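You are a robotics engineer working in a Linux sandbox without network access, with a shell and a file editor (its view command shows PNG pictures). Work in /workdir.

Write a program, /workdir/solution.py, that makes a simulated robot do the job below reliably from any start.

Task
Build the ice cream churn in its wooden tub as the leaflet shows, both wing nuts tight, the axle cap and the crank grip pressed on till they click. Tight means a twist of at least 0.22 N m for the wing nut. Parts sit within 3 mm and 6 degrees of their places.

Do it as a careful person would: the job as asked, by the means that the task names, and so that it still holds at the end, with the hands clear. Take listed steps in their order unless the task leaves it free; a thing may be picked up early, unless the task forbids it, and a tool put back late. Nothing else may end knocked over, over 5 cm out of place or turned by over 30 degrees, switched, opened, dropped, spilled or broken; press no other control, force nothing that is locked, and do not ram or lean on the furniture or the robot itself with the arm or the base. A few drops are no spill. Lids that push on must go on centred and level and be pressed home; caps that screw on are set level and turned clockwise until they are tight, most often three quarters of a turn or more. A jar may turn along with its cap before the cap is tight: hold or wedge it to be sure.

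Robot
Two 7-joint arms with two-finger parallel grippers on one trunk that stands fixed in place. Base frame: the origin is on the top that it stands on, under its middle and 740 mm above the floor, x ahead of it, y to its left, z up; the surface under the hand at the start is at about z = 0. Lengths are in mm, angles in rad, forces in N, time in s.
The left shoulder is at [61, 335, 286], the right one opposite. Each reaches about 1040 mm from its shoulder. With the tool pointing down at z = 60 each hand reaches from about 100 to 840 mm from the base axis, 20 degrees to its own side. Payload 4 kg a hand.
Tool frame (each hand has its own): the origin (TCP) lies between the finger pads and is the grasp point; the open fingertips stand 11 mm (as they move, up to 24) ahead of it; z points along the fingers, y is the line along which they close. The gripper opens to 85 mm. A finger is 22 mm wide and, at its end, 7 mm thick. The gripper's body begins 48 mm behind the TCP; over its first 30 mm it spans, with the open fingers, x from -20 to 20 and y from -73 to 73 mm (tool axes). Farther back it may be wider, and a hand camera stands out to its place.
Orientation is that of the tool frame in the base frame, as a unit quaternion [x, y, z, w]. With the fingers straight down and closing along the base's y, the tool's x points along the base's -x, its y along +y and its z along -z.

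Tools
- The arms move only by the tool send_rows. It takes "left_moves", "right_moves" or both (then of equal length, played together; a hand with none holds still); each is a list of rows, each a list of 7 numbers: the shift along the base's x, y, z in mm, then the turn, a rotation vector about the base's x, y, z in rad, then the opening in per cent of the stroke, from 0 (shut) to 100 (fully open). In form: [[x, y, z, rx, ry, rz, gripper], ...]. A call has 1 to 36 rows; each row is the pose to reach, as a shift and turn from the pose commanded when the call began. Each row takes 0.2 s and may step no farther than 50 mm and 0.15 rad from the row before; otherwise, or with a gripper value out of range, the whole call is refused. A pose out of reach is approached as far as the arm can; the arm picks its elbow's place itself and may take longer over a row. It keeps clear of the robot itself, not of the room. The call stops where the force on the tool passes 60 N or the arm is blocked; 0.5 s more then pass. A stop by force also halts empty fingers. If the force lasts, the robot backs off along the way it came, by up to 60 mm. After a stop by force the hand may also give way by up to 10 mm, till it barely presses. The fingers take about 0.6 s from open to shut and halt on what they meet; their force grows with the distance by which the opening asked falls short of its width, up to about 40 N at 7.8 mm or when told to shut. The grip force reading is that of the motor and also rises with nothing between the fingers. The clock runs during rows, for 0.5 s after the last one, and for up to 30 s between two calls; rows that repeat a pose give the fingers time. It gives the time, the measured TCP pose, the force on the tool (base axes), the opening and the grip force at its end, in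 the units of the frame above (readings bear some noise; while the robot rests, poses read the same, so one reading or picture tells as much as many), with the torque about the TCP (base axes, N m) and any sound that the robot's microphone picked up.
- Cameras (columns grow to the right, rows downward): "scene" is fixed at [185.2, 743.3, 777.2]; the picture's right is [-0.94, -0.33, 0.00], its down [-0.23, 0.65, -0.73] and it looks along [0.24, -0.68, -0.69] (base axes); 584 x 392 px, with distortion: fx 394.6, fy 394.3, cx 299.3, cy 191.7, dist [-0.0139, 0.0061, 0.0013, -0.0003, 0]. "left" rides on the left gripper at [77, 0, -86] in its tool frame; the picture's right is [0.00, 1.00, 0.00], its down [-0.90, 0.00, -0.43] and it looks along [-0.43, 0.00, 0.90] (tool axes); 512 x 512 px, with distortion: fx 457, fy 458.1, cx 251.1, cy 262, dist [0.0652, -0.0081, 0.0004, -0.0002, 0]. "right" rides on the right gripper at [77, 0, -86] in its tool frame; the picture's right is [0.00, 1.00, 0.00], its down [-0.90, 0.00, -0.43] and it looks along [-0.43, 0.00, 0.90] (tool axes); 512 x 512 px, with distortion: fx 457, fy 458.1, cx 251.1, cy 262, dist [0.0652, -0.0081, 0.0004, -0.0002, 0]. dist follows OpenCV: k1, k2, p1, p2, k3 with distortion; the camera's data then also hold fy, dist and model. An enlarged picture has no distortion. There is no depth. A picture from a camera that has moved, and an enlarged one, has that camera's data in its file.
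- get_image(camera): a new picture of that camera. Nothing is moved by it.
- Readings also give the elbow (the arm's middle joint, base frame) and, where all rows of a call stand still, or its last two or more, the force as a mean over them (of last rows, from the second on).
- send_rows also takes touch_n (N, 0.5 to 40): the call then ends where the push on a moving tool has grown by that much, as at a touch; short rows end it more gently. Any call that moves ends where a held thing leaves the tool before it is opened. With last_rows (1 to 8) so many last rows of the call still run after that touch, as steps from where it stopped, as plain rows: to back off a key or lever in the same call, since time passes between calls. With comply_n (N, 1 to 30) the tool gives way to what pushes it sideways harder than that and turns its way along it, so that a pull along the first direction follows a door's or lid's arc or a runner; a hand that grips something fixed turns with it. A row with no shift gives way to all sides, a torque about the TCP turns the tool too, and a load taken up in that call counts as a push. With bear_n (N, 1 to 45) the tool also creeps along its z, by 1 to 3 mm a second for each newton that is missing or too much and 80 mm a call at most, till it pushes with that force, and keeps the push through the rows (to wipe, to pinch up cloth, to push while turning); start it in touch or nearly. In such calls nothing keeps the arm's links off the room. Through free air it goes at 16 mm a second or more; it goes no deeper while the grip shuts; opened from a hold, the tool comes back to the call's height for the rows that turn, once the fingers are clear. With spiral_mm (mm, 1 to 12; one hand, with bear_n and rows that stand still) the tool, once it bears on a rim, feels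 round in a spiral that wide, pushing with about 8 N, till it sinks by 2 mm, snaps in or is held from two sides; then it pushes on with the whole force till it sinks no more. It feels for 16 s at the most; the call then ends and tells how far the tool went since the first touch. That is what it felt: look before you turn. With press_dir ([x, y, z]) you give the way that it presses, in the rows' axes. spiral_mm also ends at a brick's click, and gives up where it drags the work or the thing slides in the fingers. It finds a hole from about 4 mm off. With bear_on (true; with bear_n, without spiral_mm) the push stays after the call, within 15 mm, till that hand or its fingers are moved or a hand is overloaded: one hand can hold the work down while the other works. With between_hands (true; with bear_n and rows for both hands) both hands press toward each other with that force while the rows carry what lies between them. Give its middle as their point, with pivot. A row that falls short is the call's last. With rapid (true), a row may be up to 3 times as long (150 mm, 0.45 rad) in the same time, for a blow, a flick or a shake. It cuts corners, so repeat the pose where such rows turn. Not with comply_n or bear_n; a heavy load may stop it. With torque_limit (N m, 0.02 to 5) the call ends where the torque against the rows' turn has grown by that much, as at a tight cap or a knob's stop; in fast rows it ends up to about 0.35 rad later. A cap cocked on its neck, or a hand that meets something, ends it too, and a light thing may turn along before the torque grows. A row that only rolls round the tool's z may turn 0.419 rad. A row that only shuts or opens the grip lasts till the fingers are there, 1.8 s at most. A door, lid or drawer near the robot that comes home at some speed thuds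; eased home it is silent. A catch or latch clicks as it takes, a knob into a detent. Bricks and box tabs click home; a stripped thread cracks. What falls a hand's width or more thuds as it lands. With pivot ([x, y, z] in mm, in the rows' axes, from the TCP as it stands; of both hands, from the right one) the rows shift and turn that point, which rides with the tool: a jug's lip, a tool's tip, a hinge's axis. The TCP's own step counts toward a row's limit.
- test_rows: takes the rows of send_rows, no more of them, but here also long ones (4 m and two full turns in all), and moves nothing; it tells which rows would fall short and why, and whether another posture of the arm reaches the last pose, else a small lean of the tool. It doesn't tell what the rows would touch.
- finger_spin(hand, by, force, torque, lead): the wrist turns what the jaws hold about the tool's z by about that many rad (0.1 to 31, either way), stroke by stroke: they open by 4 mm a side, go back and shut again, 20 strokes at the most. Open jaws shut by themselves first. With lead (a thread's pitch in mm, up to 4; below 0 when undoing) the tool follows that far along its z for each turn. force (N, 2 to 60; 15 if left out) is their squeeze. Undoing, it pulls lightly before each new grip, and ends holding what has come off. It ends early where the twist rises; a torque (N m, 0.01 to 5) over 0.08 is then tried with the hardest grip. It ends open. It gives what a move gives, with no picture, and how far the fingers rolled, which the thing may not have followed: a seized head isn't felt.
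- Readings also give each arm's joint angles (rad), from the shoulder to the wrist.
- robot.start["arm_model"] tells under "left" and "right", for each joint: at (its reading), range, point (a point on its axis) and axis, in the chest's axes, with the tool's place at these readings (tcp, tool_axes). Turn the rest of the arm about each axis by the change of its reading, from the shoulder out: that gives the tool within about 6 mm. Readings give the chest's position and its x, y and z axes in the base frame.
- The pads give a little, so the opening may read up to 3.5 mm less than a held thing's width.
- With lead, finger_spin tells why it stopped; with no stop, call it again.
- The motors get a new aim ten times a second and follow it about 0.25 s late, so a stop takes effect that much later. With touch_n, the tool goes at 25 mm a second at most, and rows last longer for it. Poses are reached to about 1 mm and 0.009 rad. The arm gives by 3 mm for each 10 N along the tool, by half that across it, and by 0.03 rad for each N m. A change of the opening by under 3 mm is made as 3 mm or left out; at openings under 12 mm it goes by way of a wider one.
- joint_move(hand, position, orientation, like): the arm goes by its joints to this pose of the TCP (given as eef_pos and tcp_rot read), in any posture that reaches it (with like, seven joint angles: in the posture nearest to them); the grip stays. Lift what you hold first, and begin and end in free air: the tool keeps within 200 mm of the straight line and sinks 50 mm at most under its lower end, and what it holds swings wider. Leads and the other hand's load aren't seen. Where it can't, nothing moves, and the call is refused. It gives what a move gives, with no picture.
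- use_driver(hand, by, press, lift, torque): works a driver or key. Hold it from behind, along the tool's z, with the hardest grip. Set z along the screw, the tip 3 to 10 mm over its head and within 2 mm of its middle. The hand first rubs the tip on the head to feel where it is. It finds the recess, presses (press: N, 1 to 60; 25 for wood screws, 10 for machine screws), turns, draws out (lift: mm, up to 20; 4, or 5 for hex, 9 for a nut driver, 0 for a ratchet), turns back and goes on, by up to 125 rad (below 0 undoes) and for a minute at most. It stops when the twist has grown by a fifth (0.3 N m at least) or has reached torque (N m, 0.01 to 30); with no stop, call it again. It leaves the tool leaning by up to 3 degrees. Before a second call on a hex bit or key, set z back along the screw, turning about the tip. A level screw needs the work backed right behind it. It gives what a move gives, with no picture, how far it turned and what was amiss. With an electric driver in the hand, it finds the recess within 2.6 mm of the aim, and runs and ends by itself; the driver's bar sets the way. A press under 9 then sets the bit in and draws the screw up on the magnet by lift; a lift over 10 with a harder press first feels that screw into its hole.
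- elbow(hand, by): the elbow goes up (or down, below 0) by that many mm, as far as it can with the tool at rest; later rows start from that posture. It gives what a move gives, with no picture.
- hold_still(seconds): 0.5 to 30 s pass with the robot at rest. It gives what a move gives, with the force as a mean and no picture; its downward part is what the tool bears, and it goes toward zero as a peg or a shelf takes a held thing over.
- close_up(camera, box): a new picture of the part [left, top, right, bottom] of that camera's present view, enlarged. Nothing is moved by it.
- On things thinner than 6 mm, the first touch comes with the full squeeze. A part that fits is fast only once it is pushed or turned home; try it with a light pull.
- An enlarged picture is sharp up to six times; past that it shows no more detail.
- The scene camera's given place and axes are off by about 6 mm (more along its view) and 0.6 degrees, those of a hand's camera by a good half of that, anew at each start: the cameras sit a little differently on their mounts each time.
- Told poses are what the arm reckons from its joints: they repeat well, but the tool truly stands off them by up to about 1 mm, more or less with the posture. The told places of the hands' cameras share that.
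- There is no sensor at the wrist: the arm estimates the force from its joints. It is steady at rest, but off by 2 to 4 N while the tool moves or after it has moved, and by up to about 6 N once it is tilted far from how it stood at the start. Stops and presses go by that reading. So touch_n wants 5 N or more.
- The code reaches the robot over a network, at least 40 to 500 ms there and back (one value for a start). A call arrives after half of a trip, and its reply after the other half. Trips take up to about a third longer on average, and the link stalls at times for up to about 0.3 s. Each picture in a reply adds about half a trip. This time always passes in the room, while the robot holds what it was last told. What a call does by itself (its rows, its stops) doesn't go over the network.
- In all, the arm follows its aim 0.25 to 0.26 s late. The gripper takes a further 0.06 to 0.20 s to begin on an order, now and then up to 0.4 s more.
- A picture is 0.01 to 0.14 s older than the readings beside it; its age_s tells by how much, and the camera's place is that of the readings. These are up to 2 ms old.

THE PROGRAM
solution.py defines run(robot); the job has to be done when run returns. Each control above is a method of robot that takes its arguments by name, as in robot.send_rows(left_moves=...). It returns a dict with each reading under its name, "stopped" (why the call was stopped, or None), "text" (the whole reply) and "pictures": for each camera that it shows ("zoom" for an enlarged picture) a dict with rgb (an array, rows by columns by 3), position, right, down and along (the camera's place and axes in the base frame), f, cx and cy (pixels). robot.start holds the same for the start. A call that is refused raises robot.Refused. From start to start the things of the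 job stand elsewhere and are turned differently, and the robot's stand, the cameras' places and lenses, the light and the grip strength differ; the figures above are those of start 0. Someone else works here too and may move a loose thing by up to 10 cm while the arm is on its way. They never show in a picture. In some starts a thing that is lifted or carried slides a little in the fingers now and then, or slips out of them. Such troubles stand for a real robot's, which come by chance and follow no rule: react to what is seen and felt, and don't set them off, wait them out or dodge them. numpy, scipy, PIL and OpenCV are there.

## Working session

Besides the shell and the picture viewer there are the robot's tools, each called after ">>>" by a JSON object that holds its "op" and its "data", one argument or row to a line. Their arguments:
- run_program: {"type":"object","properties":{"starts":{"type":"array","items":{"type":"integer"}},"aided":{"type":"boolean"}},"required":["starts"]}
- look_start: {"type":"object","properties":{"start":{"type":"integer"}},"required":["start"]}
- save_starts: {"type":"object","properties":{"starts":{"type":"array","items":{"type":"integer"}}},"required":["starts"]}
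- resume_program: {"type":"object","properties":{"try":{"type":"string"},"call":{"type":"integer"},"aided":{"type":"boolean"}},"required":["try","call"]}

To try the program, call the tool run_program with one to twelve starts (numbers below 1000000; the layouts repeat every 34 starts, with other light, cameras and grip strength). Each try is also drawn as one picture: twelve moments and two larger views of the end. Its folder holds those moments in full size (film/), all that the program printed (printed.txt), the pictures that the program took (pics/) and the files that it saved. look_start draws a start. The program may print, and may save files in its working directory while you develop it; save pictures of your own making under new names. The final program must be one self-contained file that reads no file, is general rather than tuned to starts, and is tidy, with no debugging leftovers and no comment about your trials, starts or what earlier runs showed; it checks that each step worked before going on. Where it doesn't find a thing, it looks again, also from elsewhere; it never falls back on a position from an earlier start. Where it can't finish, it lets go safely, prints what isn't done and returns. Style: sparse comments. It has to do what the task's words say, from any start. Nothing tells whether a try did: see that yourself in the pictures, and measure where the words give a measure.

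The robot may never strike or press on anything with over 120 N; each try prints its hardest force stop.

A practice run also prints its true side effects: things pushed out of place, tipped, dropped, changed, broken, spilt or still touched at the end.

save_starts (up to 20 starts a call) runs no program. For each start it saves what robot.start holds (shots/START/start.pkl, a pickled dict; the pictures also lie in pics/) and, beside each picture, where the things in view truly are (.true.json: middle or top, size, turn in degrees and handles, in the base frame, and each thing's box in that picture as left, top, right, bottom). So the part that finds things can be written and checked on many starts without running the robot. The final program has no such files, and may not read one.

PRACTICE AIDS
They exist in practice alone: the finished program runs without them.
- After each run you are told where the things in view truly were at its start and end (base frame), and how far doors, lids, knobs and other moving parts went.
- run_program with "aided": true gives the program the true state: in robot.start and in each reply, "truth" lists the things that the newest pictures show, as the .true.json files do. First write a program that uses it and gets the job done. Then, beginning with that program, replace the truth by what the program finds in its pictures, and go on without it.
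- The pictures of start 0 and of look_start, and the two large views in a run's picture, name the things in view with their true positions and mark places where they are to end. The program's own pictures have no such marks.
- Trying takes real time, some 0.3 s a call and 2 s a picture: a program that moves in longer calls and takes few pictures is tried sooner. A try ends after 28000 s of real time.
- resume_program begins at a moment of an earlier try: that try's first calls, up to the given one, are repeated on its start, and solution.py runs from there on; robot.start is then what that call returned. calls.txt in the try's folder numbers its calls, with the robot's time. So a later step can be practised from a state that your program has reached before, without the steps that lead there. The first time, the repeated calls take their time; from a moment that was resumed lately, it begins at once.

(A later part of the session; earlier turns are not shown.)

```bash
cd /workdir; cat dev/p4_view.py
```

```text
# ---------------------------------------------------------------- pictures

class Camera:
    """What a pinhole camera at pose T can see past the things that block it."""

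    def __init__(self, T, f, centre, size, blockers):
        self.T, self.f, self.centre, self.size, self.blockers = T, f, np.array(centre), np.array(size), blockers

    @property
    def eye(self):
        return self.T[:3, 3]

    def depth(self, points):
        return (points - self.eye) @ self.T[:3, 2]

    def project(self, points):
        q = (points - self.eye) @ self.T[:3, :3]
        return self.centre + self.f * q[..., :2] / np.maximum(q[..., 2:], 1.0)

    def inside(self, uv, margin=6):
        return ((uv > margin) & (uv < self.size - 1 - margin)).all(-1)

    def on_plane(self, uv, z):
        uv = np.asarray(uv, float)
        ray = np.concatenate([(uv - self.centre) / self.f, np.ones_like(uv[..., :1])], -1) @ self.T[:3, :3].T
        return self.eye + ray * ((z - self.eye[2]) / np.minimum(ray[..., 2:], -0.02))

    def scale(self, point):
        """Pixels per mm at a point."""
        return self.f / max(self.depth(point), 1.0)

    def sees(self, points, others=()):
        seen = self.inside(self.project(points))
        for shape, T in [*self.blockers, *others]:
            back = inv(T)
            seen[seen] = ~shape.hides(apply(back, points[seen]), apply(back, self.eye))
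        return seen

    def edges_of(self, shape, T, others=(), most=1000, alone=False):
        """The edge samples of a shape at pose T that should be in sight, or would be if it were alone."""
        rows = shape.samples(apply(inv(T), self.eye))
        rows = rows[::len(rows) // most + 1]
        p = apply(T, rows[:, :3])
        across = np.linalg.norm(np.cross(rows[:, 3:6] @ T[:3, :3].T, unit(p - self.eye)), axis=1)
        seen = ~shape.hides(rows[:, :3], apply(inv(T), self.eye)) if alone else self.sees(p, [(shape, T), *others])
        return rows[seen & (across > 0.3)]

    def trace(self, rows, T):
        """Pixels of edge samples, and the normals of the edges there."""
        p = apply(T, rows[:, :3])
        uv = self.project(p)
        t = unit(self.project(p + 0.1 * rows[:, 3:6] @ T[:3, :3].T) - uv)
        return uv, np.c_[t[:, 1], -t[:, 0]]


class View(Camera):
    """A picture without distortion, and the camera that took it."""

    def __init__(self, picture, T, blockers):
        self.rgb = picture["rgb"]
        super().__init__(T, picture["f"], (picture["cx"], picture["cy"]), self.rgb.shape[1::-1], blockers)
        if "dist" in picture:
            lens, plain = (np.array([[self.f, 0, self.centre[0]], [0, fy, self.centre[1]], [0, 0, 1]])
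                           for fy in (picture["fy"], self.f))
            dist = np.array(picture["dist"], float)
            maps = cv2.initUndistortRectifyMap(lens, dist, None, plain, self.rgb.shape[1::-1], cv2.CV_32FC1)
            self.rgb = cv2.remap(self.rgb, *maps, cv2.INTER_CUBIC, borderMode=cv2.BORDER_REPLICATE)
        self.log = cv2.GaussianBlur(np.log(self.rgb.astype(np.float32) + 20), (0, 0), 0.8)
        gx, gy = (cv2.Sobel(self.log, cv2.CV_32F, *d, scale=1 / 8) for d in ((1, 0), (0, 1)))
        a, b, c = (gx * gx).sum(2), (gy * gy).sum(2), (gx * gy).sum(2)
        self.energy = a + b
        self.faint = float(np.clip(3 * np.sqrt(np.percentile(self.energy, 35)), 0.012, 0.04))
        self.fields = {0: np.dstack([a - b, 2 * c]) / (self.energy + self.faint ** 2)[..., None]}

    def tones(self):
        """How much brighter, redder, bluer and busier than the bare table each pixel is."""
        r, g, b = self.log.transpose(2, 0, 1)
        tones = np.dstack([(r + g + b) / 3, r - g, b - g])
        small = cv2.resize(tones, (48, 48), interpolation=cv2.INTER_AREA)
        usual = np.median(small[:36].reshape(-1, 3), 0)
        table = np.clip(median_filter(small, (17, 17, 1)), usual - (0.35, 0.06, 0.06), usual + (0.35, 0.06, 0.06))
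        bright, red, blue = np.float32(tones - cv2.resize(cv2.blur(table, (5, 5)), r.shape[::-1])).transpose(2, 0, 1)
        busy = cv2.GaussianBlur(self.energy / (self.energy + 0.04 ** 2), (0, 0), 1.5)
        return dict(bright=np.clip(bright, -0.95, 0.35), red=red, blue=blue, busy=busy)

    def as_seen_by(self, other, image, z):
        """An image that goes with this picture, brought to another that was taken from about the same place."""
        pixels = np.dstack(np.meshgrid(*map(np.arange, other.size)))
        return self.pick(image, self.project(other.on_plane(pixels, z)))

    def changes(self, earlier):
        """How surely each pixel shows something else than in an earlier picture, from 0 to 1."""
        old, new, near = earlier.as_seen_by(self, earlier.log, 120), self.log, np.ones((3, 3))
        old += np.median(new - old, (0, 1))
        beyond = [np.maximum(a - cv2.dilate(b, near), cv2.erode(b, near) - a) for a, b in ((old, new), (new, old))]
        size = (np.maximum(np.maximum(*beyond), 0) ** 2).sum(2)
        return size / (size + 0.15 ** 2)

    def heed(self, mask):
        """From now on, only edges within this mask count."""
        self.fields = {0: self.fields[0] * cv2.dilate(mask, np.ones((7, 7)))[..., None]}

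    def pick(self, image, uv):
        uv = uv.astype(np.float32)
        return cv2.remap(image, uv[..., 0], uv[..., 1], cv2.INTER_LINEAR, borderMode=cv2.BORDER_REPLICATE)

    def find_edges(self, uv, normal, reach):
        """Offset to the clearest edge near each pixel along its normal, and that edge's strength."""
        s = np.arange(-np.ceil(reach) - 2, np.ceil(reach) + 2.1, 0.5)
        line = uv[:, None] + normal[:, None] * s[:, None]
        side = np.c_[-normal[:, 1], normal[:, 0]][:, None]
        colour = sum(self.pick(self.log, line + k * side) for k in (-1.5, 0, 1.5)) / 3
        slope = np.linalg.norm(colour[:, 4:] - colour[:, :-4], axis=2) / 2
        s = s[3:-3]
        before, here, after = slope[:, :-2], slope[:, 1:-1], slope[:, 2:]
        merit = np.sqrt(here) * np.exp(-0.5 * (s / (0.7 * reach)) ** 2) * ((here >= before) & (here > after))
        k = merit.argmax(1)
        i = np.arange(len(k))
        bend = np.minimum(before[i, k] - 2 * here[i, k] + after[i, k], -1e-9)
        offset = s[k] + np.clip(0.25 * (before[i, k] - after[i, k]) / bend, -0.5, 0.5)
        return offset, here[i, k] * (merit[i, k] > 0)

    def measure(self, rows, T, reach):
        """For each edge sample: its place, the shift that moves it across its edge, its miss and its weight."""
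        p = apply(T, rows[:, :3])
        uv, normal = self.trace(rows, T)
        scale = self.scale(p.mean(0))
        offset, strength = self.find_edges(uv, normal, max(reach * scale, 1.5))
        slope = np.stack([((self.project(p + 0.01 * e) - uv) * normal).sum(1) / 0.01 for e in np.eye(3)], 1)
        weight = strength ** 2 / (strength ** 2 + self.faint ** 2) * self.inside(uv)
        return p, slope / scale, offset / scale, weight

    def field(self, blur):
        """Edge direction at each pixel (as the doubled angle), faint edges counting less."""
        blur = max(0.5, round(2 * blur) / 2)
        if blur not in self.fields:
            self.fields[blur] = cv2.GaussianBlur(self.fields[0], (0, 0), blur)
        return self.fields[blur]

    def agreement(self, uv, normal, blur):
        """How well the picture has an edge at each of these pixels with these normals, from -1 to 1."""
        return (self.pick(self.field(blur), uv) * doubled(normal)).sum(2)

    def score(self, shape, T, others=(), slack=0.15, strict=False):
        """How well a shape's edges show; if strict, its worst side or direction counts for half."""
        rows = self.edges_of(shape, T, others)
        if len(rows) < 12:
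            return 0.0
        uv, normal = self.trace(rows, T)
        agrees = self.agreement(uv[None], normal, slack * self.scale(T[:3, 3]))[0]
        if not strict:
            return float(agrees.mean())
        ways, slant = circle(1)[:48:6].T, doubled(normal)
        rarity = 1 / ((np.maximum(slant @ slant.T, 0) ** 2).mean(1) + 0.05)
        groups = np.c_[((uv - uv.mean(0)) @ ways > 0) * rarity[:, None], np.maximum(slant @ ways, 0) + 0.02]
        return float(agrees.mean() + (agrees @ groups / (groups.sum(0) + 1e-9)).min()) / 2


def doubled(normal):
    return np.c_[normal[:, 0] ** 2 - normal[:, 1] ** 2, 2 * normal[:, 0] * normal[:, 1]]


def twist_columns(frame, points, slope):
    """How the misses change with a small shift and turn in the given frame."""
    local = slope @ frame[:3, :3]
    return np.c_[local, np.cross(apply(inv(frame), points), local)]


def robust_step(A, miss, weight, sigma, state, reach):
    """A least-squares step that ignores outliers and is drawn toward a zero state."""
    step, prior = np.zeros(len(sigma)), 1 / np.maximum(sigma, 1e-7) ** 2
    for width in (2, 1, 0.5, 0.35):
        w = weight / (1 + ((miss - A @ step) / (width * reach)) ** 2) ** 2
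        step = np.linalg.solve(A.T @ (A * w[:, None]) + np.diag(prior), A.T @ (w * miss) - prior * state)
    return step


def refine(views, shape, T, sigma, reach=3.0, others=(), frame=None):
    """Fits a pose to the edges in some pictures; sigma tells how free it is in the frame's six ways."""
    frame = pose(T[:3, 3]) if frame is None else frame
    state, fitted, edges = np.zeros(6), T, None
    for k, span in enumerate(np.geomspace(reach, max(0.6, 1.2 / views[0].scale(T[:3, 3])), 6)):
        edges = edges if k % 3 else [view.edges_of(shape, fitted, others) for view in views]
        found = [view.measure(rows, fitted, span) for view, rows in zip(views, edges) if len(rows) >= 12]
        if not found:
            return T
        p, slope, miss, weight = map(np.concatenate, zip(*found))
        weight *= EDGE_TRUST * len(found) / len(p)
        state += robust_step(twist_columns(frame, p, slope), miss, weight, np.array(sigma, float), state, span)
        fitted = frame @ nudge(state) @ inv(frame) @ T
    return fitted


def fit_hold(view, shape, T, frame):
    """The score and pose of a held part, which may have slid or swung about the line of the pinch in this frame."""
    def merit(fitted):
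        change = inv(T) @ fitted
        doubt = 0.008 * norm(apply(change, shape.middle) - shape.middle) + 0.4 * norm(rotvec(change))
        return view.score(shape, fitted, strict=True) - min(doubt, 0.09) + 0.02 * (fitted is kept)

    slips = itertools.product((0, -4, 4), range(0, 25, 4), (0, -0.12, 0.12, -0.25, 0.25, -0.45, 0.45, -0.7, 0.7))
    poses = [frame @ nudge((x, 0, z, 0, tilt, 0)) @ inv(frame) @ T for x, z, tilt in slips]
    poses.sort(key=lambda P: -view.score(shape, P, slack=1.2, strict=True))
    kept = refine([view], shape, T, IN_HAND, 2.5, frame=frame)
    best = max([kept] + [refine([view], shape, P, 3 * IN_HAND, 3.0, frame=frame) for P in [T, *poses[:5]]], key=merit)
    return view.score(shape, best), best


def pad_offset(views, tools):
    """Roughly how far a camera sits from its told place, going by the open fingers in its pictures."""
    offsets, scores = np.mgrid[-11:12, -11:12, -15:16:3].reshape(3, -1).T, 0
    for view, tool in zip(views, tools):
        uv = view.project(apply(tool, PADS.edges[:, :3]) - (offsets @ view.T[:3, :3].T)[:, None])
        scores += view.agreement(uv, view.trace(PADS.edges, tool)[1], 2.0).mean(1)
    return offsets[scores.argmax()]


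def calibrate(views, tools, T, others):
    """The error of a camera's mount, and the tub's pose, from several pictures of the tub and the open fingers."""
    count, told, frame = len(views), [view.T for view in views], pose(T[:3, 3])
    sigma = np.r_[ON_TABLE, [5] * 3, [0.007] * 3, [0.1] * 3 * count]
    state = np.r_[np.zeros(6), pad_offset(views, tools), np.zeros(3 + 3 * count)]
    views[1].T = told[1] @ nudge(state[6:12])
    T = search(views[1], TUB.shape, turn(Z * (yaw_of(T) - 0.1)), 0.2, T[:3, 3], 18, others)[1]
    for span in (9, 7, 5, 4, 3, 2, 1.5, 1, 0.8, 0.8):
        tub, blocks = frame @ nudge(state[:6]) @ inv(frame) @ T, []
        for k, (view, tool) in enumerate(zip(views, tools)):
            view.T = pose(state[12:].reshape(-1, 3)[k]) @ told[k] @ nudge(state[6:12])
            for rows, at, afar in ((view.edges_of(TUB.shape, tub, others), tub, 1), (PADS.edges, tool, 0)):
                p, slope, miss, weight = view.measure(rows, at, span if afar else min(span / 2, 1.2))
                jitter = np.kron(np.eye(count)[k], -slope)
                columns = np.c_[afar * twist_columns(frame, p, slope), -twist_columns(view.T, p, slope), afar * jitter]
                blocks.append((columns, miss, weight * 10 * EDGE_TRUST / len(p)))
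        state += robust_step(*map(np.concatenate, zip(*blocks)), sigma, state, span)
    return nudge(state[6:12]), frame @ nudge(state[:6]) @ inv(frame) @ T


def best_shift(view, shape, T, radius, step, others=()):
    """Slides a pose over the table to where the picture's edges agree best with it."""
    rows = view.edges_of(shape, T, others, most=170)
    if len(rows) < 15:
        return -1.0, T
    span = np.arange(-radius, radius + step / 2, step)
    shifts = raised([p for p in itertools.product(span, span) if norm(p) < radius + step / 2], 0)
    uv = view.project(apply(T, rows[:, :3]) + shifts[:, None])
    scores = view.agreement(uv, view.trace(rows, T)[1], 0.5 * step * view.scale(T[:3, 3])).mean(1)
    return scores.max() * len(rows) / (len(rows) + 10), pose(shifts[scores.argmax()]) @ T


def search(view, shape, rest, period, centre, radius, others=()):
    """The best fit of a shape that rests near a point, turned any way about the upright."""
    middle = apply(rest, shape.middle) * (1, 1, 0)
    extent = np.linalg.norm((apply(rest, shape.sparse) - middle)[:, :2], axis=1).max()
    finest = max(0.8, 1.3 / view.scale(centre))
    step = max(radius / 5, finest)
    yaws = np.linspace(0, period, int(period * extent / step / 2) + 1, endpoint=False)
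    poses = [flat(*centre[:2], yaw) @ pose(-middle) @ rest for yaw in yaws]
    found = [best_shift(view, shape, T, radius, step) for T in poses]
    while step > 1.5 * finest:
        radius, step = step, max(step / 2.5, finest)
        yaws = np.array([0, -2, 2][:3 if period else 1]) * step / extent
        poses = [T for _, T in sorted(found, key=lambda f: -f[0])[:4]]
        poses = [about(apply(T, shape.middle), Z * yaw) @ T for T in poses for yaw in yaws]
        found = [best_shift(view, shape, T, radius, step) for T in poses]
    poses = [T for _, T in sorted(found, key=lambda f: -f[0])[:2]]
    poses = [refine([view], shape, T, (20, 20, 0, 0, 0, bool(period)), 2 * step, others) for T in poses]
    return max(((view.score(shape, T, others), T) for T in poses), key=lambda f: f[0])


def pinpoint(view, shape, T, point, yaws, others):
    """The score and pose of a small feature that lies within a few mm of where it is expected."""
    poses = [about(point, Z * yaw) @ T for yaw in yaws]
    T = max((best_shift(view, shape, T, 4.0, 0.3, others) for T in poses), key=lambda found: found[0])[1]
    T = refine([view], shape, T, (1, 1, 0, 0, 0, 0.05 * (len(yaws) > 1)), 0.6, others, pose(point))
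    return view.score(shape, T, others), T


def patches(view, kind, free, most):
    """The pixels where the picture has a patch of this kind's colour and size."""
    like = np.exp(-0.5 * sum(((view.tones[name] - tone) / spread) ** 2 for name, (tone, spread) in kind.tones.items())) * free
    width, height = kind.blob
    sigma = 0.3 * width * view.scale(view.on_plane(np.array(like.shape) / 2, height))
    shrink = max(1, int(sigma / 2.5))
    like = cv2.resize(like, None, fx=1 / shrink, fy=1 / shrink, interpolation=cv2.INTER_AREA)
    inner, outer = (cv2.GaussianBlur(like, (0, 0), k * sigma / shrink) for k in (1, 2.2))
    if width < 35:
        r = int(3 * sigma / shrink) + 1
        outer = (outer + cv2.dilate(inner, cv2.circle(np.zeros((2 * r + 1,) * 2, np.uint8), (r, r), r, 1))) / 2
    response = inner - outer
    j, i = np.nonzero((response == cv2.dilate(response, np.ones((7, 7)))) & (response > 0.03))
    order = np.argsort(-response[j, i])[:most]
    return (np.c_[i, j][order] + 0.5) * shrink - 0.5


def uncovered(view, scenery, balls):
    """The pixels that show neither the fingers nor any of these things and balls."""
    free = np.ones(view.rgb.shape[:2], np.uint8)
    for ball in balls[view.depth(balls[:, :3]) > 2 * balls[:, 3]]:
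        u, v = view.project(ball[:3])
        cv2.circle(free, (int(u), int(v)), int(0.85 * ball[3] * view.scale(ball[:3])), 0, -1)
    for shape, T in [*view.blockers, *scenery]:
        points = apply(T, shape.sparse)
        if view.depth(points).min() > 5:
            hull = cv2.convexHull(np.clip(view.project(points), -5000, 5000).astype(np.int32))
            cv2.fillConvexPoly(free, hull, 0)
    return cv2.erode(free, np.ones((5, 5), np.uint8))


def locate(view, kind, rest, centre, radius, others=(), strict=False, sweep=2 * PI):
    """The score and pose of a part that rests near a point; one with no symmetry as it lies is turned within the sweep."""
    upright = abs(rest[2, 2]) > 0.99
    span = kind.period if upright and kind.period < 2 * PI else sweep
    T = search(view, kind.shape, turn(-Z * span / 2) @ rest, span, centre, radius, others)[1]
    guises = kind.guises if upright and span == kind.period else []
    guises = [refine([view], kind.shape, T @ guise, ON_TABLE, 2.0, others) for guise in guises]
    score, T = max(((view.score(kind.shape, T, others, strict=strict), T) for T in [T, *guises]), key=lambda f: f[0])
    return score * min(1.0, 1.25 * view.sees(apply(T, kind.shape.sparse), others).mean()), T


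def marked_places(views, masks, centre, reach, size, others):
    """The points near a centre that the masks of several pictures mark most as holding a thing of this size."""
    grid = np.mgrid[-reach:reach + 1:8, -reach:reach + 1:8, 4:230:8].transpose(1, 2, 3, 0) + centre * (1, 1, 0)
    marks = np.array([view.pick(mask, view.project(grid.reshape(len(grid), -1, 3))) for view, mask in zip(views, masks)])
    marks = marks.reshape(-1, *grid.shape[:3])
    marked, votes = marks.max(0) > 0.5, np.zeros(grid.shape[:3])
    for view, mark in zip(views, marks):
        votes[marked] += (2 * mark[marked] - 1) * view.sees(grid[marked], others)
    votes = gaussian_filter(np.maximum(votes, 0) ** 2, size / 20, mode="constant")
    least = 0.25 * votes.max()
    for _ in range(3):
        if votes.max() > least:
            yield (best := grid.reshape(-1, 3)[votes.argmax()])
            votes[np.linalg.norm((grid - best)[..., :2], axis=3) < size + 20] = 0


def sightings(view, kind, centre):
    """Poses near a point, turned in any way, that match the edges of one picture; the best come first."""
    shape, sight, found = kind.shape, unit(centre - view.eye), []
    step = shape.extent / 14
    span = np.arange(-8, 9) * step * view.scale(centre) * (1 + 6 / shape.extent)
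    shifts = np.array([p for p in itertools.product(span, span) if norm(p) <= span[-1]])
    facings = [f for f in directions(300) if heading(f) % (2 * PI) < kind.period]
    for facing in facings or [turn(Y * a)[:3, 2] for a in np.linspace(0.01, 3.13, 24)]:
        T = pose(centre) @ turn(swing(facing, sight)) @ pose(-shape.middle)
        rows = view.edges_of(shape, T, alone=True)
        few, best = rows[::len(rows) // 100 + 1], (0.0, None, None)
        for P in (about(centre, sight * roll) @ T for roll in np.arange(0, 2 * PI, 0.12) if len(rows)):
            uv, normal = view.trace(few, P)
            scores = view.agreement(uv + shifts[:, None], normal, 0.6 * (span[1] - span[0])).mean(1) * len(rows) ** 0.5
            best = max(best, (scores.max(), P, shifts[scores.argmax()]), key=lambda f: f[0])
        if best[0] > 0:
            found.append((best[0], pose(view.T[:3, :2] @ best[2] / view.scale(centre)) @ best[1]))
    return [T for _, T in sorted(found, key=lambda f: -f[0])]


def evidence(views, shape, T, others, slack=0.3):
    """The sum of the agreement of a shape's edges with several pictures, and the count of those edges."""
    traces = [(view, *view.trace(rows, T)) for view in views if len(rows := view.edges_of(shape, T, others))]
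    agrees = [view.agreement(uv[None], normal, slack * view.scale(T[:3, 3]))[0] for view, uv, normal in traces]
    return sum(a.sum() for a in agrees), sum(map(len, agrees))


def is_supported(shape, T, others):
    """Whether a shape rests on the table or on one of these things."""
    points = apply(T, shape.skin[::len(shape.skin) // 500 + 1])
    gaps = (thing.tree.query(apply(inv(at), points), distance_upper_bound=7)[0].min() for thing, at in others)
    return shape.bottom(T) > -4 and (shape.bottom(T) < 4 or any(gap < 7 for gap in gaps))


def fit_anyhow(views, kind, centre, guesses, others):
    """Poses of a part that may lie in any way near a point, each with its rank and its score."""
    shape = kind.shape

    def rank(T, slack=0.3):
        total, count = evidence(views, shape, T, others, slack)
        return total / (count + 20) ** 0.5

    def fitted(T):
        for reach in (2 + shape.extent / 15, 2.0):
            T = refine(views, shape, T, (20, 20, 20, 0.3, 0.3, 0.3), reach, others, pose(apply(T, shape.middle)))
        return T

    poses = sorted(guesses, key=lambda T: -rank(T, 1.5))[:4]
    for view in views:
        for T in sightings(view, kind, centre)[:6]:
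            slides = np.outer(np.linspace(-1, 1, 21), unit(apply(T, shape.middle) - view.eye)) * (20 + shape.extent / 4)
            edges = [(v, rows) for v in views if len(rows := v.edges_of(shape, T, most=150, alone=True))]
            scores = sum(v.agreement(v.project(apply(T, rows[:, :3]) + slides[:, None]), v.trace(rows, T)[1],
                                     shape.extent / 20 * v.scale(centre)).mean(1) for v, rows in edges)
            poses.append(pose(slides[np.argmax(scores)]) @ T)
    poses = list(map(fitted, poses))
    poses += [fitted(max(poses, key=rank) @ guise) for guise in kind.guises]
    lying = [refine(views, shape, shape.settled(T), ON_TABLE, 3.0, others) for T in poses if abs(shape.bottom(T)) < 8]
    trusts = [(1.0 if is_supported(shape, T, others) else 0.6, T) for T in poses] + [(1.1, T) for T in lying]
    scores = [evidence(views, shape, T, others) for _, T in trusts]
    return [(trust * total / (count + 20) ** 0.5, min(trust, 1) * total / (count + 20), T)
            for (trust, T), (total, count) in zip(trusts, scores)]


EDGE_TRUST = 300.0
ON_TABLE = (20, 20, 0, 0, 0, 1)
IN_HAND = np.array([0.3, 0.3, 1.0, 0.01, 0.02, 0.03])
```

```bash
cd /workdir; cat dev/p9_job.py | sed -n 1,320p
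```

```text
# ---------------------------------------------------------------- the job

PECKS = [(0, 0), (0, 0)] + [(1, k * PI / 2) for k in (0, 2, 1, 3)] + [(1.7, k * PI / 4) for k in (1, 5, 3, 7, 0, 4, 2, 6)]
MESHING = [(0.6, 0), (1.4, 0)] + [(1.4, side * a) for a in (0.04, 0.08, 0.12, 0.16) for side in (1, -1)]
PITCH = 1.25
STUD_REACH = 690
PUSH_FITS = (CAP, GRIP)
ROCKING = (-0.38, 0.16, -0.08, 0.025)


class Job:
    def __init__(self, robot):
        self.rig = Rig(robot)
        self.scout, self.planner = Scout(self.rig), Planner(self.rig)
        self.tub, self.cranked = self.scout.tub, False

    def built(self, kind):
        return next((t for t in self.rig.things if t.kind is kind and t.seat is not None), None)

    # ---- taking and leaving parts

    def approach(self, part, plan):
        """Brings the open fingers round a part, which is measured twice on the way."""
        rig, hand, kind = self.rig, plan.hand, part.kind
        self.scout.calibrate(hand)
        part.T, opening = plan.start, plan.width + WIDE
        self.planner.shunned.append(part.T @ plan.grasp)
        if opening < rig.width(hand):
            rig.set_fingers(hand, opening)
        rig.opening[hand] = opening
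        tool = part.T @ plan.grasp
        others, points, near = rig.scenery(part), apply(part.T, part.shape.sparse), tool @ shift(z=-45)
        looks = [tool @ shift(-x, 0, -z) for z in (110, 85, 60) for x in (45, 20, 0)] + [tool @ shift(-80, 0, -110)]
        looks.sort(key=lambda T: -min(rig.camera_at(hand, T).sees(points, others).mean(), 0.5))
        rig.travel(hand, next((T for T in looks if rig.can_pass(hand, [T, near], 4)), near))
        first = rig.view(hand, part.surroundings(14))
        score, T = locate(first, kind, part.T, part.middle, 12, others, sweep=0.8)
        if score < 0.55 * kind.clarity:
            raise Missed(f"the {part.name} is not where it was")
        part.T = relabel(kind, T, part.T)
        if not self.planner.stance(hand, [part], part.T @ plan.grasp, opening, 40, 15):
            raise Trouble(f"the {part.name} needs another grasp")
        rig.glide(hand, part.T @ plan.grasp @ shift(z=-42))
        rig.check_move(hand)
        second = rig.view(hand, part.surroundings(8))
        T = refine([first, second], part.shape, part.T, (5, 5, 1, 0, 0, 0.1), 2.0, others)
        if len(second.edges_of(part.shape, T, others)) > 25 and second.score(part.shape, T, others) < 0.35 * kind.clarity:
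            raise Missed(f"the {part.name} is not where it was")
        part.T = shift(z=part.T[2, 3] - T[2, 3]) @ T
        rig.glide(hand, part.T @ plan.grasp, pace=6, touch_n=12)
        if rig.now["stopped"]:
            raise Missed(f"the fingers met something at the {part.name}")
        if norm((rig.tool(hand) - part.T @ plan.grasp)[:3, 3]) > 4:
            raise Trouble(f"the hand fell short of the {part.name}")

    def pick(self, part, plan):
        rig, hand = self.rig, plan.hand
        self.approach(part, plan)
        hold = inv(rig.tool(hand)) @ part.T
        hold[1, 3] = inv(plan.grasp)[1, 3]
        rig.set_fingers(hand, 0)
        if not max(1.5, plan.width - 6) < rig.width(hand) < plan.width + 4:
            raise Missed(f"the fingers missed the {part.name}")
        rig.held, rig.hold, rig.squeezed = part, hold, rig.width(hand)
        self.planner.shunned.pop()
        rig.lift_clear(hand)
        self.measure_hold()

    def measure_hold(self):
        """Measures how the held part sits in the fingers, where it may have slid or swung."""
        rig, part = self.rig, self.rig.held
        points = apply(rig.load, part.shape.sparse)
        view = rig.view(rig.hand, np.r_[points - 6, points + 6])
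        frame = rig.tool(rig.hand) @ shift(z=finger_tip(rig.width(rig.hand)) - 4)
        score, T = fit_hold(view, part.shape, rig.load, frame)
        if score < 0.3 * part.kind.clarity:
            raise Unclear(f"it is not clear how the {part.name} sits in the fingers")
        rig.hold = inv(rig.tool(rig.hand)) @ T

    def lower(self, T, pace):
        """Lowers the held part to T unless it meets something, and tells how far above T it is."""
        rig = self.rig
        rig.glide(rig.hand, T @ inv(rig.hold), pace=pace, touch_n=7)
        return rig.load[2, 3] - T[2, 3]

    def release(self):
        rig = self.rig
        rig.held.T, rig.held = rig.load, None
        self.back_off()

    def back_off(self):
        rig, hand = self.rig, self.rig.hand
        rig.set_fingers(hand, max(rig.opening[hand], min(rig.width(hand) + LOOSE, STROKE)))
        rig.glide(hand, rig.tool(hand) @ shift(z=-24), pace=10)

    def put_down(self, goals):
        """Leaves the held part on the table in one of these poses, the first if it can."""
        rig, hand, part = self.rig, self.rig.hand, self.rig.held
        stances = [(self.planner.stance(hand, [part], T @ inv(rig.hold), rig.width(hand) + LOOSE, 24, 30), T) for T in goals]
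        costs = [(stance[0] + (T is not goals[0]), T) for stance, T in stances if stance]
        if not costs:
            raise Trouble(f"there is no place for the {part.name}")
        goal = min(costs, key=lambda option: option[0])[1]
        rig.travel(hand, shift(z=30) @ goal @ inv(rig.hold))
        with contextlib.suppress(Unclear):
            self.measure_hold()
        if self.lower(shift(z=6) @ goal, 5) < 15:
            self.lower(shift(z=-2) @ goal, 1.5)
        if rig.load[2, 3] > goal[2, 3] + 6 and len(self.planner.taken) < 4:
            self.planner.taken.append(goal[:2, 3])
            raise Trouble(f"something is under the {part.name}")
        self.release()
        part.T = goal
        rig.lift_clear(hand)

    def set_aside(self):
        """Leaves the held part anywhere: upright if that can be done, else as it hangs."""
        rig, part = self.rig, self.rig.held
        rig.lift_clear(rig.hand)
        spots = self.planner.spots(part)
        hanging = part.shape.grounded(pose(rot=rig.load[:3, :3]))
        for rest in (np.eye(4), hanging):
            goals = [T for spot in spots for T in self.planner.placings(part, spot, rest, 2 * PI)]
            if any(self.planner.stance(rig.hand, [part], T @ inv(rig.hold), rig.width(rig.hand) + LOOSE, 24, 30) for T in goals):
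                break
        self.put_down(goals)

    def shove(self, part):
        """Pushes a part out of a place where the fingers can't take it."""
        rig, (hand, start, end) = self.rig, self.planner.to_shove(part)
        rig.set_fingers(hand, 0)
        rig.travel(hand, start @ shift(z=-45))
        rig.glide(hand, start, pace=6, touch_n=12)
        if not rig.now["stopped"]:
            rig.glide(hand, end, pace=5, touch_n=9)
            part.T = pose(0.8 * (rig.tool(hand) - start)[:3, 3] * (1, 1, 0)) @ part.T
        self.recover()

    # ---- putting parts in

    def seat_by(self, step, mouth):
        """Where a part belongs, going by one of its mouths."""
        hosts = mouth.host, next((m.host for m in step.mouths if m.keyed), TUB)
        seat, keyed = (host.T @ inv(host.seat) @ step.seat for host in map(self.built, hosts))
        return seat @ turn(Z * yaw_of(inv(seat) @ keyed))

    def entry(self, step, mouth, spin, rise=0.0):
        """The pose of a part as it comes to a mouth, or some way before that."""
        return self.seat_by(step, mouth) @ shift(z=mouth.entry - step.seat[2, 3] + rise) @ spin

    def feature(self, step, mouth):
        """The host of a mouth, the mouth's middle, and the piece of the host that shows where it is."""
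        host = self.built(mouth.host)
        middle = apply(inv(host.seat), (*step.seat[:2, 3], mouth.height))
        return host, apply(host.T, middle), host.shape.near(middle, mouth.size or 130)

    def lookout(self, step, spin):
        """A tool pose near the seat from which the mouth shows past the held part, and its height over the mouth."""
        rig, hand, first = self.rig, self.rig.hand, step.mouths[0]
        host, _, piece = self.feature(step, next((m for m in step.mouths if m.size), first))
        points = apply(host.T, piece.edges[::len(piece.edges) // 40 + 1, :3])
        best = -np.inf, None, None
        for rise, x, y in itertools.product((22, 12, 35, 55, 85, 120, 150), (55, 30, 0, -40), (0, 45, -45)):
            over = self.entry(step, first, spin, rise) @ inv(rig.hold)
            look = over @ shift(-x, y)
            merit = -0.002 * (2 * abs(rise - 22) + abs(x - 55) + abs(y))
            if merit + 1 > best[0]:
                merit += rig.camera_at(hand, look).sees(points, [(rig.held.shape, look @ rig.hold), *rig.scenery(host)]).mean()
                if merit > best[0] and rig.can_pass(hand, [look, over], 6):
                    best = merit, look, rise
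        if best[1] is None:
            raise Trouble("there is no room over the seat")
        return best[1:]

    def track_churn(self):
        """Brings the churn's pose up to date from where the hand is."""
        if not self.scout.track(self.rig.view(self.rig.hand), 0.35, 0.01 if self.built(BRIDGE) else 0.001):
            raise Trouble("the tub is not where it was")

    def aim(self, step, spin):
        """Brings the held part over its seat, and measures on the way where the mouths are."""
        rig, hand = self.rig, self.rig.hand
        look, rise = self.lookout(step, spin)
        rig.travel(hand, look)
        self.measure_hold()
        self.track_churn()
        for mouth in step.mouths:
            if mouth.size:
                host, middle, piece = self.feature(step, mouth)
                view = rig.view(hand, middle + (mouth.size + 5) * np.r_[np.eye(3), -np.eye(3)])
                yaws = np.linspace(-0.8, 0.7, 16) if mouth.keyed or mouth.host is PADDLE else [0]
                score, T = pinpoint(view, piece, host.T, middle, yaws, rig.in_sight(host))
                if score > 0.25:
                    host.T = T
        rig.glide(hand, self.entry(step, step.mouths[0], spin, rise) @ inv(rig.hold))
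        rig.check_move(hand)
        self.measure_hold()

    def enter(self, step, mouth, spin):
        """Lowers the held part into a mouth; where it meets the rim, it tries again a little aside."""
        rig, hand = self.rig, self.rig.hand
        entry = self.entry(step, mouth, spin)
        if rig.load[2, 3] > entry[2, 3] + 7 and not any(self.lower(entry @ shift(z=4), 5) < 2.5 for _ in range(3)):
            raise Trouble("something is in the way")
        if mouth.play:
            asides = [pose(mouth.play * r * way(yaw_of(rig.tool(hand)) + a)) for r, a in PECKS]
        else:
            outward = self.built(BRIDGE).T[:3, 0]
            asides = [pose(out * outward) @ about(entry[:3, 3], Z * a) for out, a in MESHING]
        if rig.held.kind is BUSH and mouth.host is BRIDGE:
            twist = about(entry[:3, 3], Z * 0.7 * np.sign(rig.joints(hand)[6] * rig.arms[hand].signs[6]))
            asides[2:] = [aside @ twist for aside in asides[:10]]
        for k, aside in enumerate(asides):
            if k:
                rig.glide(hand, aside @ entry @ shift(z=3) @ inv(rig.hold), pace=2)
            if self.lower(aside @ entry @ shift(z=-4.5), 1.5) < 2:
                return
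        raise Trouble(f"the {rig.held.name} does not go in")

    def settle(self, step):
        """Lowers the held part the rest of the way, easing it to and fro if it sticks."""
        rig = self.rig
        _, _, axis, at = self.seat_by(step, step.mouths[-1])[:3].T
        seat = pose(axis * (at[2] - rig.load[2, 3])) @ rig.load
        short = 5.0 if step.kind in PUSH_FITS else 2.5
        for k, (r, a) in enumerate(PECKS[:6]):
            if k:
                rig.glide(rig.hand, shift(z=2) @ rig.tool(rig.hand))
            twist = turn(Z * 0.15 * (k % 2) * (step.kind.period == 0))
            if self.lower(shift(z=-1.5) @ pose(0.7 * r * way(a)) @ seat @ twist, 3) < 1.5 + short:
                return
        if rig.load[2, 3] > at[2] + short + 3:
            raise Trouble(f"the {rig.held.name} does not go home")

    def line_up(self, step, spin):
        """Centres the held part on the bridge and turns it, with what is geared to it, into line."""
        rig, bridge = self.rig, self.built(BRIDGE)
        seat = bridge.T @ inv(bridge.seat) @ step.seat @ spin
        aside = np.clip((seat - rig.load)[:2, 3], -1.5, 1.5)
        turned = about(rig.load[:3, 3], Z * yaw_of(inv(rig.load) @ seat))
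        rig.glide(rig.hand, shift(*aside, 0.8) @ turned @ rig.tool(rig.hand))

    def insert(self, step, spin):
        rig = self.rig
        for tries_left in (2, 1, 0):
            try:
                self.aim(step, spin)
                rig.heard = ""
                for mouth in step.mouths:
                    self.enter(step, mouth, spin)
                if step.kind is NUT:
                    return self.start_thread()
                self.settle(step)
                if step.kind in (SMALL_GEAR, LARGE_GEAR, CRANK):
                    self.line_up(step, spin)
                return
            except Trouble as trouble:
                if not (tries_left and rig.held):
                    raise
                report(trouble)
                rig.lift_clear(rig.hand)
                self.scout.measure_tub()

    def measure(self, part, yaws=(0,)):
        """The score of a part close before the hand, whose pose is brought up to date."""
        view, others = self.rig.view(self.rig.hand, part.surroundings(6)), self.rig.scenery(part)
        T = max((part.T @ turn(Z * yaw) for yaw in yaws), key=lambda T: view.score(part.shape, T, others, slack=1.0))
        part.T = refine([view], part.shape, T, (1.5, 1.5, 1, 0.02, 0.02, 0.1), 3.0, others)
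        return view.score(part.shape, part.T, others)

    def inspect(self, part, step):
        """Checks that a part that was let go sits in its seat, and counts it as built in."""
        seat, sag = self.seat_by(step, step.mouths[-1]), SAG if part.kind is CRANK else np.eye(4)
        part.T, part.seat = part.T @ sag, None
        if self.measure(part) < 0.3 * part.kind.clarity:
            raise Lost(f"the {part.name} is not in its seat")
        miss, pushed = inv(seat) @ part.T @ inv(sag), part.kind in PUSH_FITS
        if norm(miss[:2, 3]) > 4 or miss[2, 3] > (9 if pushed else 4) or lean_of(miss) > 0.1:
            raise Trouble(f"the {part.name} does not sit right")
        part.seat = step.seat
        part.T = relabel(part.kind, seat @ flat(*miss[:2, 3] * pushed, yaw_of(miss)), self.tub.T @ step.seat) @ sag

    # ---- wing nuts

    def stroke_start(self, at, hold):
        """The heading of a nut from which the wrist best makes a clockwise half turn."""
        def strain(yaw):
            ends = [self.rig.arms[self.rig.hand].solve(pose(at) @ turn(Z * (yaw - a)) @ inv(hold)) for a in (0, PI / 2, PI)]
            return np.inf if any(q is None for q in ends) else max(abs(q[6]) for q in ends)

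        return min(np.arange(0, 2 * PI, 0.1), key=strain)

    def start_thread(self):
        """Sets the held nut on its stud, gives it half a turn and tries it with a light pull."""
        rig, hand = self.rig, self.rig.hand
        self.lower(shift(z=-3) @ rig.load, 1)
        rig.roll(hand, -PI, 0.16, -PITCH / 2, torque_limit=0.6)
        before, height = rig.push(hand), rig.load[2, 3]
        rig.glide(hand, shift(z=4) @ rig.tool(hand), pace=0.8, touch_n=7)
        if not rig.now["stopped"] and before - rig.push(hand) < 5:
            raise Trouble("the wing nut did not take the thread")
        rig.glide(hand, shift(z=height - rig.load[2, 3]) @ rig.tool(hand))

    def feels_tight(self, slack):
        """Turns on in small steps, and tells whether the twist comes to about twice what is asked."""
        rig, twists = self.rig, []
        while len(twists) < 10:
            twists.append(rig.twist(rig.hand) - slack)
            recent = np.mean(twists[-3:])
            if twists[-1] > 0.75 or (len(twists) >= 3 and recent > 0.48):
                return True
            if len(twists) >= 4 and recent < 0.15:
                break
            rig.roll(rig.hand, -0.1, 0.06)
        return False

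    def tighten(self, nut):
        """Runs a nut down by half turns. The fingers hold its hub, and their edges drive its wings."""
        rig, hand, down = self.rig, self.rig.hand, nut.seat[2, 3]
```

```bash
cd /workdir; cat dev/p9_job.py | sed -n 320,600p
```

```text
        rig, hand, down = self.rig, self.rig.hand, nut.seat[2, 3]
        grasp = grasp_of(NUT.holds[0], np.eye(4), 0, 0)
        start, idle = self.stroke_start(nut.T[:3, 3], inv(grasp)), []
        rig.set_fingers(hand, 48)
        if norm(rig.tool(hand)[:3, 3] - apply(nut.T, grasp[:3, 3])) > 10:
            rig.travel(hand, flat(*nut.T[:2, 3], start, nut.T[2, 3] + 24) @ grasp)
        for _ in range(22):
            rig.roll(hand, wrap(start - yaw_of(rig.tool(hand) @ inv(grasp)) - 2.1) + 2.1, 0.4)
            idle.append(rig.twist(hand))
            if self.measure(nut) < 0.4 * NUT.clarity:
                nut.seat = None
                raise Lost("the wing nut is not on its stud")
            early = wrap(yaw_of(nut.T) - start + 1.1, PI) - 1.1
            nut.T = flat(*nut.T[:2, 3], start + early, max(nut.T[2, 3], down))
            rig.glide(hand, nut.T @ grasp, pace=5, touch_n=12)
            rig.set_fingers(hand, 0)
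            hold = inv(rig.tool(hand)) @ nut.T
            rig.roll(hand, -PI - early, 0.16, -PITCH / 2, torque_limit=0.5)
            resists = rig.now["stopped"] or rig.twist(hand) - np.median(idle) > 0.3
            tight = resists and nut.T[2, 3] < down + 2.5 and self.feels_tight(np.median(idle))
            nut.T = rig.tool(hand) @ hold
            rig.set_fingers(hand, 48)
            if tight:
                return self.back_off()
        raise Trouble("the wing nut does not come tight")

    # ---- push fits

    def hover(self, part, places, yaws=np.arange(24) * PI / 12, along=()):
        """Takes open fingers to just over a built-in part that is to go through these places, and gives the grasp."""
        hand, grasp = self.planner.steady(part, places, yaws, along)
        self.scout.calibrate(hand)
        self.rig.set_fingers(hand, part.kind.holds[0].width + WIDE)
        self.rig.travel(hand, pose(places[0]) @ grasp @ shift(z=-30))
        self.track_churn()
        return grasp

    def press(self, part):
        """Presses a part on with the shut fingertips, harder and harder till it clicks."""
        rig, hand, axis = self.rig, self.rig.hand, part.T[:3, 2]
        if rig.clicked:
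            return
        tool = pose(apply(part.T, Z * part.shape.box[1, 2]), rig.tool(hand)[:3, :3]) @ shift(z=-finger_tip(0))
        rig.glide(hand, pose(14 * axis) @ tool)
        rig.set_fingers(hand, 0)
        idle, depth = rig.push(hand), 0.0
        rig.glide(hand, pose(-3 * axis) @ tool, pace=2, touch_n=7)
        while not rig.clicked and rig.push(hand) - idle < 49 and depth < 30 and rig.tool(hand)[2, 3] > tool[2, 3] - 7:
            rig.rows(hand, np.outer((-1, -2), (*axis, 0, 0, 0)))
            depth += 2
        rig.rows(hand, np.outer(np.linspace(0, depth + 12, 6)[1:], (*axis, 0, 0, 0)))
        if not rig.clicked:
            raise Trouble(f"the {part.name} did not click")

    def crank_stroke(self, angles):
        """Pushes the grip through these angles round the axle. It is stiff on its pin, so the fingers stay loose."""
        rig, crank, grip = self.rig, self.built(CRANK), self.built(GRIP)

        def places():
            return np.array([apply(about(crank.T[:3, 3], Z * a) @ crank.T, (62, 0, 7)) for a in angles])

        middle = yaw_of(crank.T) + (min(angles) + max(angles)) / 2
        grasp = self.hover(grip, places()[::3], (middle, middle + PI), [crank])
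        self.measure_crank()
        rig.glide(rig.hand, pose(places()[0]) @ grasp, pace=5, touch_n=12)
        rig.check_move(rig.hand)
        rig.set_fingers(rig.hand, GRIP.holds[0].width + 3)
        rig.rows(rig.hand, np.c_[places() - places()[0], 0 * places()], touch_n=12)
        reached = apply(rig.tool(rig.hand) @ inv(grasp), (0, 0, 0))
        crank.T = flat(*crank.T[:2, 3], heading(reached - crank.T[:3, 3]), crank.T[2, 3])
        self.back_off()
        self.measure_crank()

    def measure_crank(self):
        crank = self.built(CRANK)
        if self.measure(crank, np.linspace(-0.45, 0.45, 31)) < 0.4 * CRANK.clarity:
            raise Trouble("the crank is not where it should be")
        self.built(GRIP).T = crank.T @ shift(62, 0, 7)

    def crank_forward(self):
        """Turns the crank clockwise till it points outward, and rocks it there to even out the play in the gears."""
        crank, bridge = self.built(CRANK), self.built(BRIDGE)
        crank.T = crank.T @ inv(SAG)
        for _ in range(10):
            angle = wrap(yaw_of(crank.T) - yaw_of(bridge.T) - 2) + 2
            if abs(angle) < 0.04:
                self.cranked = True
                return
            stops = [0, -0.9] if angle > 0.9 else [0, *np.subtract(ROCKING, angle)]
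            try:
                self.crank_stroke(np.concatenate([np.linspace(a, b, int(abs(b - a) / 0.1) + 2) for a, b in zip(stops, stops[1:])]))
            except Trouble as trouble:
                report(trouble)
                self.recover()
                self.scout.measure_tub()
        raise Trouble("the crank does not turn")

    # ---- the whole

    def stud_offset(self):
        """The way from the farther stud to the base of the arm that would screw its nut on."""
        bases = [self.rig.arms[hand].root[:3, 3] for hand in self.planner.screwing_hands()]
        studs = apply(self.tub.T, [step.seat[:3, 3] for step in STEPS if step.kind is NUT])
        return max((min(((base - stud) * (1, 1, 0) for base in bases), key=norm) for stud in studs), key=norm)

    def draw_tub(self, offset):
        """Slides the tub by its rim, no farther than it takes to bring both studs within reach."""
        rig, tub = self.rig, self.tub
        length = min(norm(offset) - STUD_REACH + 12, 40)
        ways = itertools.product((0, 0.3, -0.3, 0.6, -0.6), (0, 0.25, -0.25, 0.5, -0.5), (rig.hand, other(rig.hand)), (0, PI))
        for aside, along, hand, flip in ways:
            pull = pose(length * way(heading(offset) + aside))
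            angle = heading(offset) + aside + along - yaw_of(tub.T)
            grasp = grasp_of(Pinch(89 * way(angle) + 104 * Z, angle, 8, 8), tub.T, flip, 0)
            room = rig.clearance(hand, raised(apply(pull @ tub.T, tub.shape.skin[::7]), 0), [tub], -200)
            stances = [self.planner.stance(hand, [], tub.T @ grasp, 24, 45, 30),
                       self.planner.stance(hand, [tub], pull @ tub.T @ grasp, 24, 24, 30)]
            if room > 3 and all(stances):
                break
        else:
            raise Trouble("the tub is too far away")
        self.scout.calibrate(hand)
        rig.travel(hand, tub.T @ grasp @ shift(z=-110))
        rig.set_fingers(hand, 24)
        rig.glide(hand, tub.T @ grasp, pace=6, touch_n=12)
        if not rig.now["stopped"]:
            rig.set_fingers(hand, 0)
            rig.glide(hand, pull @ rig.tool(hand), pace=3, touch_n=30)
            tub.T = pull @ tub.T
        self.recover()
        self.scout.measure_tub()

    def advance(self, part, step):
        """Makes the next move with a part that is not yet in its seat."""
        rig, seat = self.rig, self.seat_by(step, step.mouths[0])
        plan = self.planner.to_seat(part, part.T, step, seat)
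        if plan is None:
            if plan := self.planner.to_stop(part, step, seat):
                self.pick(part, plan)
                self.put_down(plan.goals)
            else:
                self.shove(part)
            if not plan or lean_of(part.T) > 0.01 or part.last_seen is not None:
                part.forget()
            return
        spin = inv(seat) @ plan.goals[0]
        self.pick(part, plan)
        if part.kind is NUT:
            spin = turn(Z * (self.stroke_start(seat[:3, 3], rig.hold) - yaw_of(seat)))
        self.insert(step, spin)
        if part.kind is NUT:
            part.T, part.seat, rig.held = rig.load, step.seat, None
        else:
            self.release()
            self.inspect(part, step)

    def recover(self):
        """Gets the hand empty and into free air."""
        if self.rig.held:
            self.set_aside()
        else:
            self.back_off()
            self.rig.lift_clear(self.rig.hand)

    def choose(self, step):
        """The part for a step: the one that sits in its seat, or else the handiest of its kind."""
        parts = [part for part in self.scout.parts if part.kind is step.kind]
        seated = [part for part in parts if part.seat is step.seat]
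        loose = [part for part in parts if part.seat is None]
        seat = self.seat_by(step, step.mouths[0])
        return seated[0] if seated else min(loose, key=lambda part: self.planner.to_seat(part, part.T, step, seat) is None)

    def guesses(self, step):
        """Poses in which a part may have come to rest in its seat or on the way down to it."""
        seat, period = self.seat_by(step, step.mouths[0]), step.kind.period
        rises = sorted({0, 3, 6, *(mouth.entry - step.seat[2, 3] for mouth in step.mouths)})
        return [seat @ flat(0, 0, yaw, rise) for rise in rises for yaw in np.arange(0, period or 0.1, PI / 24)]

    def fasten(self, part):
        if part.kind is NUT and not part.fast:
            self.tighten(part)
        elif part.kind in PUSH_FITS and not part.fast:
            self.press(part)
        part.fast = True

    def review(self, part):
        """Looks the churn over, and checks that a part that fits in two ways is the right way round."""
        self.rig.lift_clear(self.rig.hand)
        overview, others = self.scout.overview(), self.rig.scenery(part)
        if part.kind in (PADDLE, BRIDGE):
            poses = [refine(overview.views, part.shape, T, (2, 2, 0, 0, 0, 0.1), 3.0, others)
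                     for T in (part.T, part.T @ part.kind.guises[0])]
            right, wrong = (np.divide(*evidence(overview.views, part.shape, T, others)) for T in poses)
            if wrong > right + 0.08:
                part.T, part.seat, part.fast = poses[1], None, False
                raise Trouble(f"the {part.name} is the wrong way round")
        self.scout.memory = overview

    def build(self, step):
        """Does one step of the leaflet, and tries again where it fails."""
        part, trouble, searches = self.choose(step), None, 0
        for _ in range(16):
            try:
                if trouble:
                    self.recover()
                    trouble = None
                if part.T is None:
                    self.scout.find_again(part, self.guesses(step))
                if part.seat is None:
                    self.advance(part, step)
                elif part.kind in PUSH_FITS and not part.fast:
                    self.hover(part, [part.T[:3, 3]])
                    self.inspect(part, step)
                    self.rig.heard = ""
                if part.seat is not None:
                    self.fasten(part)
                    return self.review(part)
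            except Trouble as error:
                report(trouble := error)
                if isinstance(error, Lost):
                    part.forget()
                if isinstance(error, (Missed, Stuck)):
                    part.mirages.append(part.last_seen)
                if (searches := searches + isinstance(error, (NotFound, Stuck))) > 2:
                    break
        raise Trouble(f"the {part.name} could not be built in")

    def complete(self, steps):
        """Works through some steps and turns the crank; a cap that pops off its catch then is pressed again."""
        for step in steps:
            self.build(step)
        self.rig.heard = ""
        self.crank_forward()
        if "pop" in self.rig.heard:
            self.built(CAP).fast = False
            self.build(STEPS[-1])

    def left_to_do(self):
        left = [f"the {part.name}" for part in self.scout.parts if not part.fast]
        return left if self.cranked else [*left, "turning the crank outward"]

    def prepare(self):
        self.scout.survey()
        self.planner.ground = Delaunay([thing.middle[:2] for thing in self.scout.parts])
        for _ in range(2):
            if norm(self.stud_offset()) > STUD_REACH:
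                self.draw_tub(self.stud_offset())
        self.scout.memory = self.scout.overview()

    def let_go(self):
        """Lowers what is still held onto whatever is under it."""
        if self.rig.held:
            self.lower(shift(z=-300) @ self.rig.load, 9)
            self.release()

    def stand_back(self):
        for action in (self.recover, self.let_go, lambda: self.rig.fold(self.rig.hand)):
            try:
                action()
            except Trouble as trouble:
                report(trouble)


def report(trouble):
    print(f"Trouble: {trouble}.")


def run(robot):
    job = Job(robot)
    try:
        job.prepare()
        job.complete(STEPS)
    except Trouble as trouble:
        report(trouble)
    finally:
        job.stand_back()
    left = job.left_to_do()
    print(f"Not done: {', '.join(left)}." if left else "The churn is built.")
```

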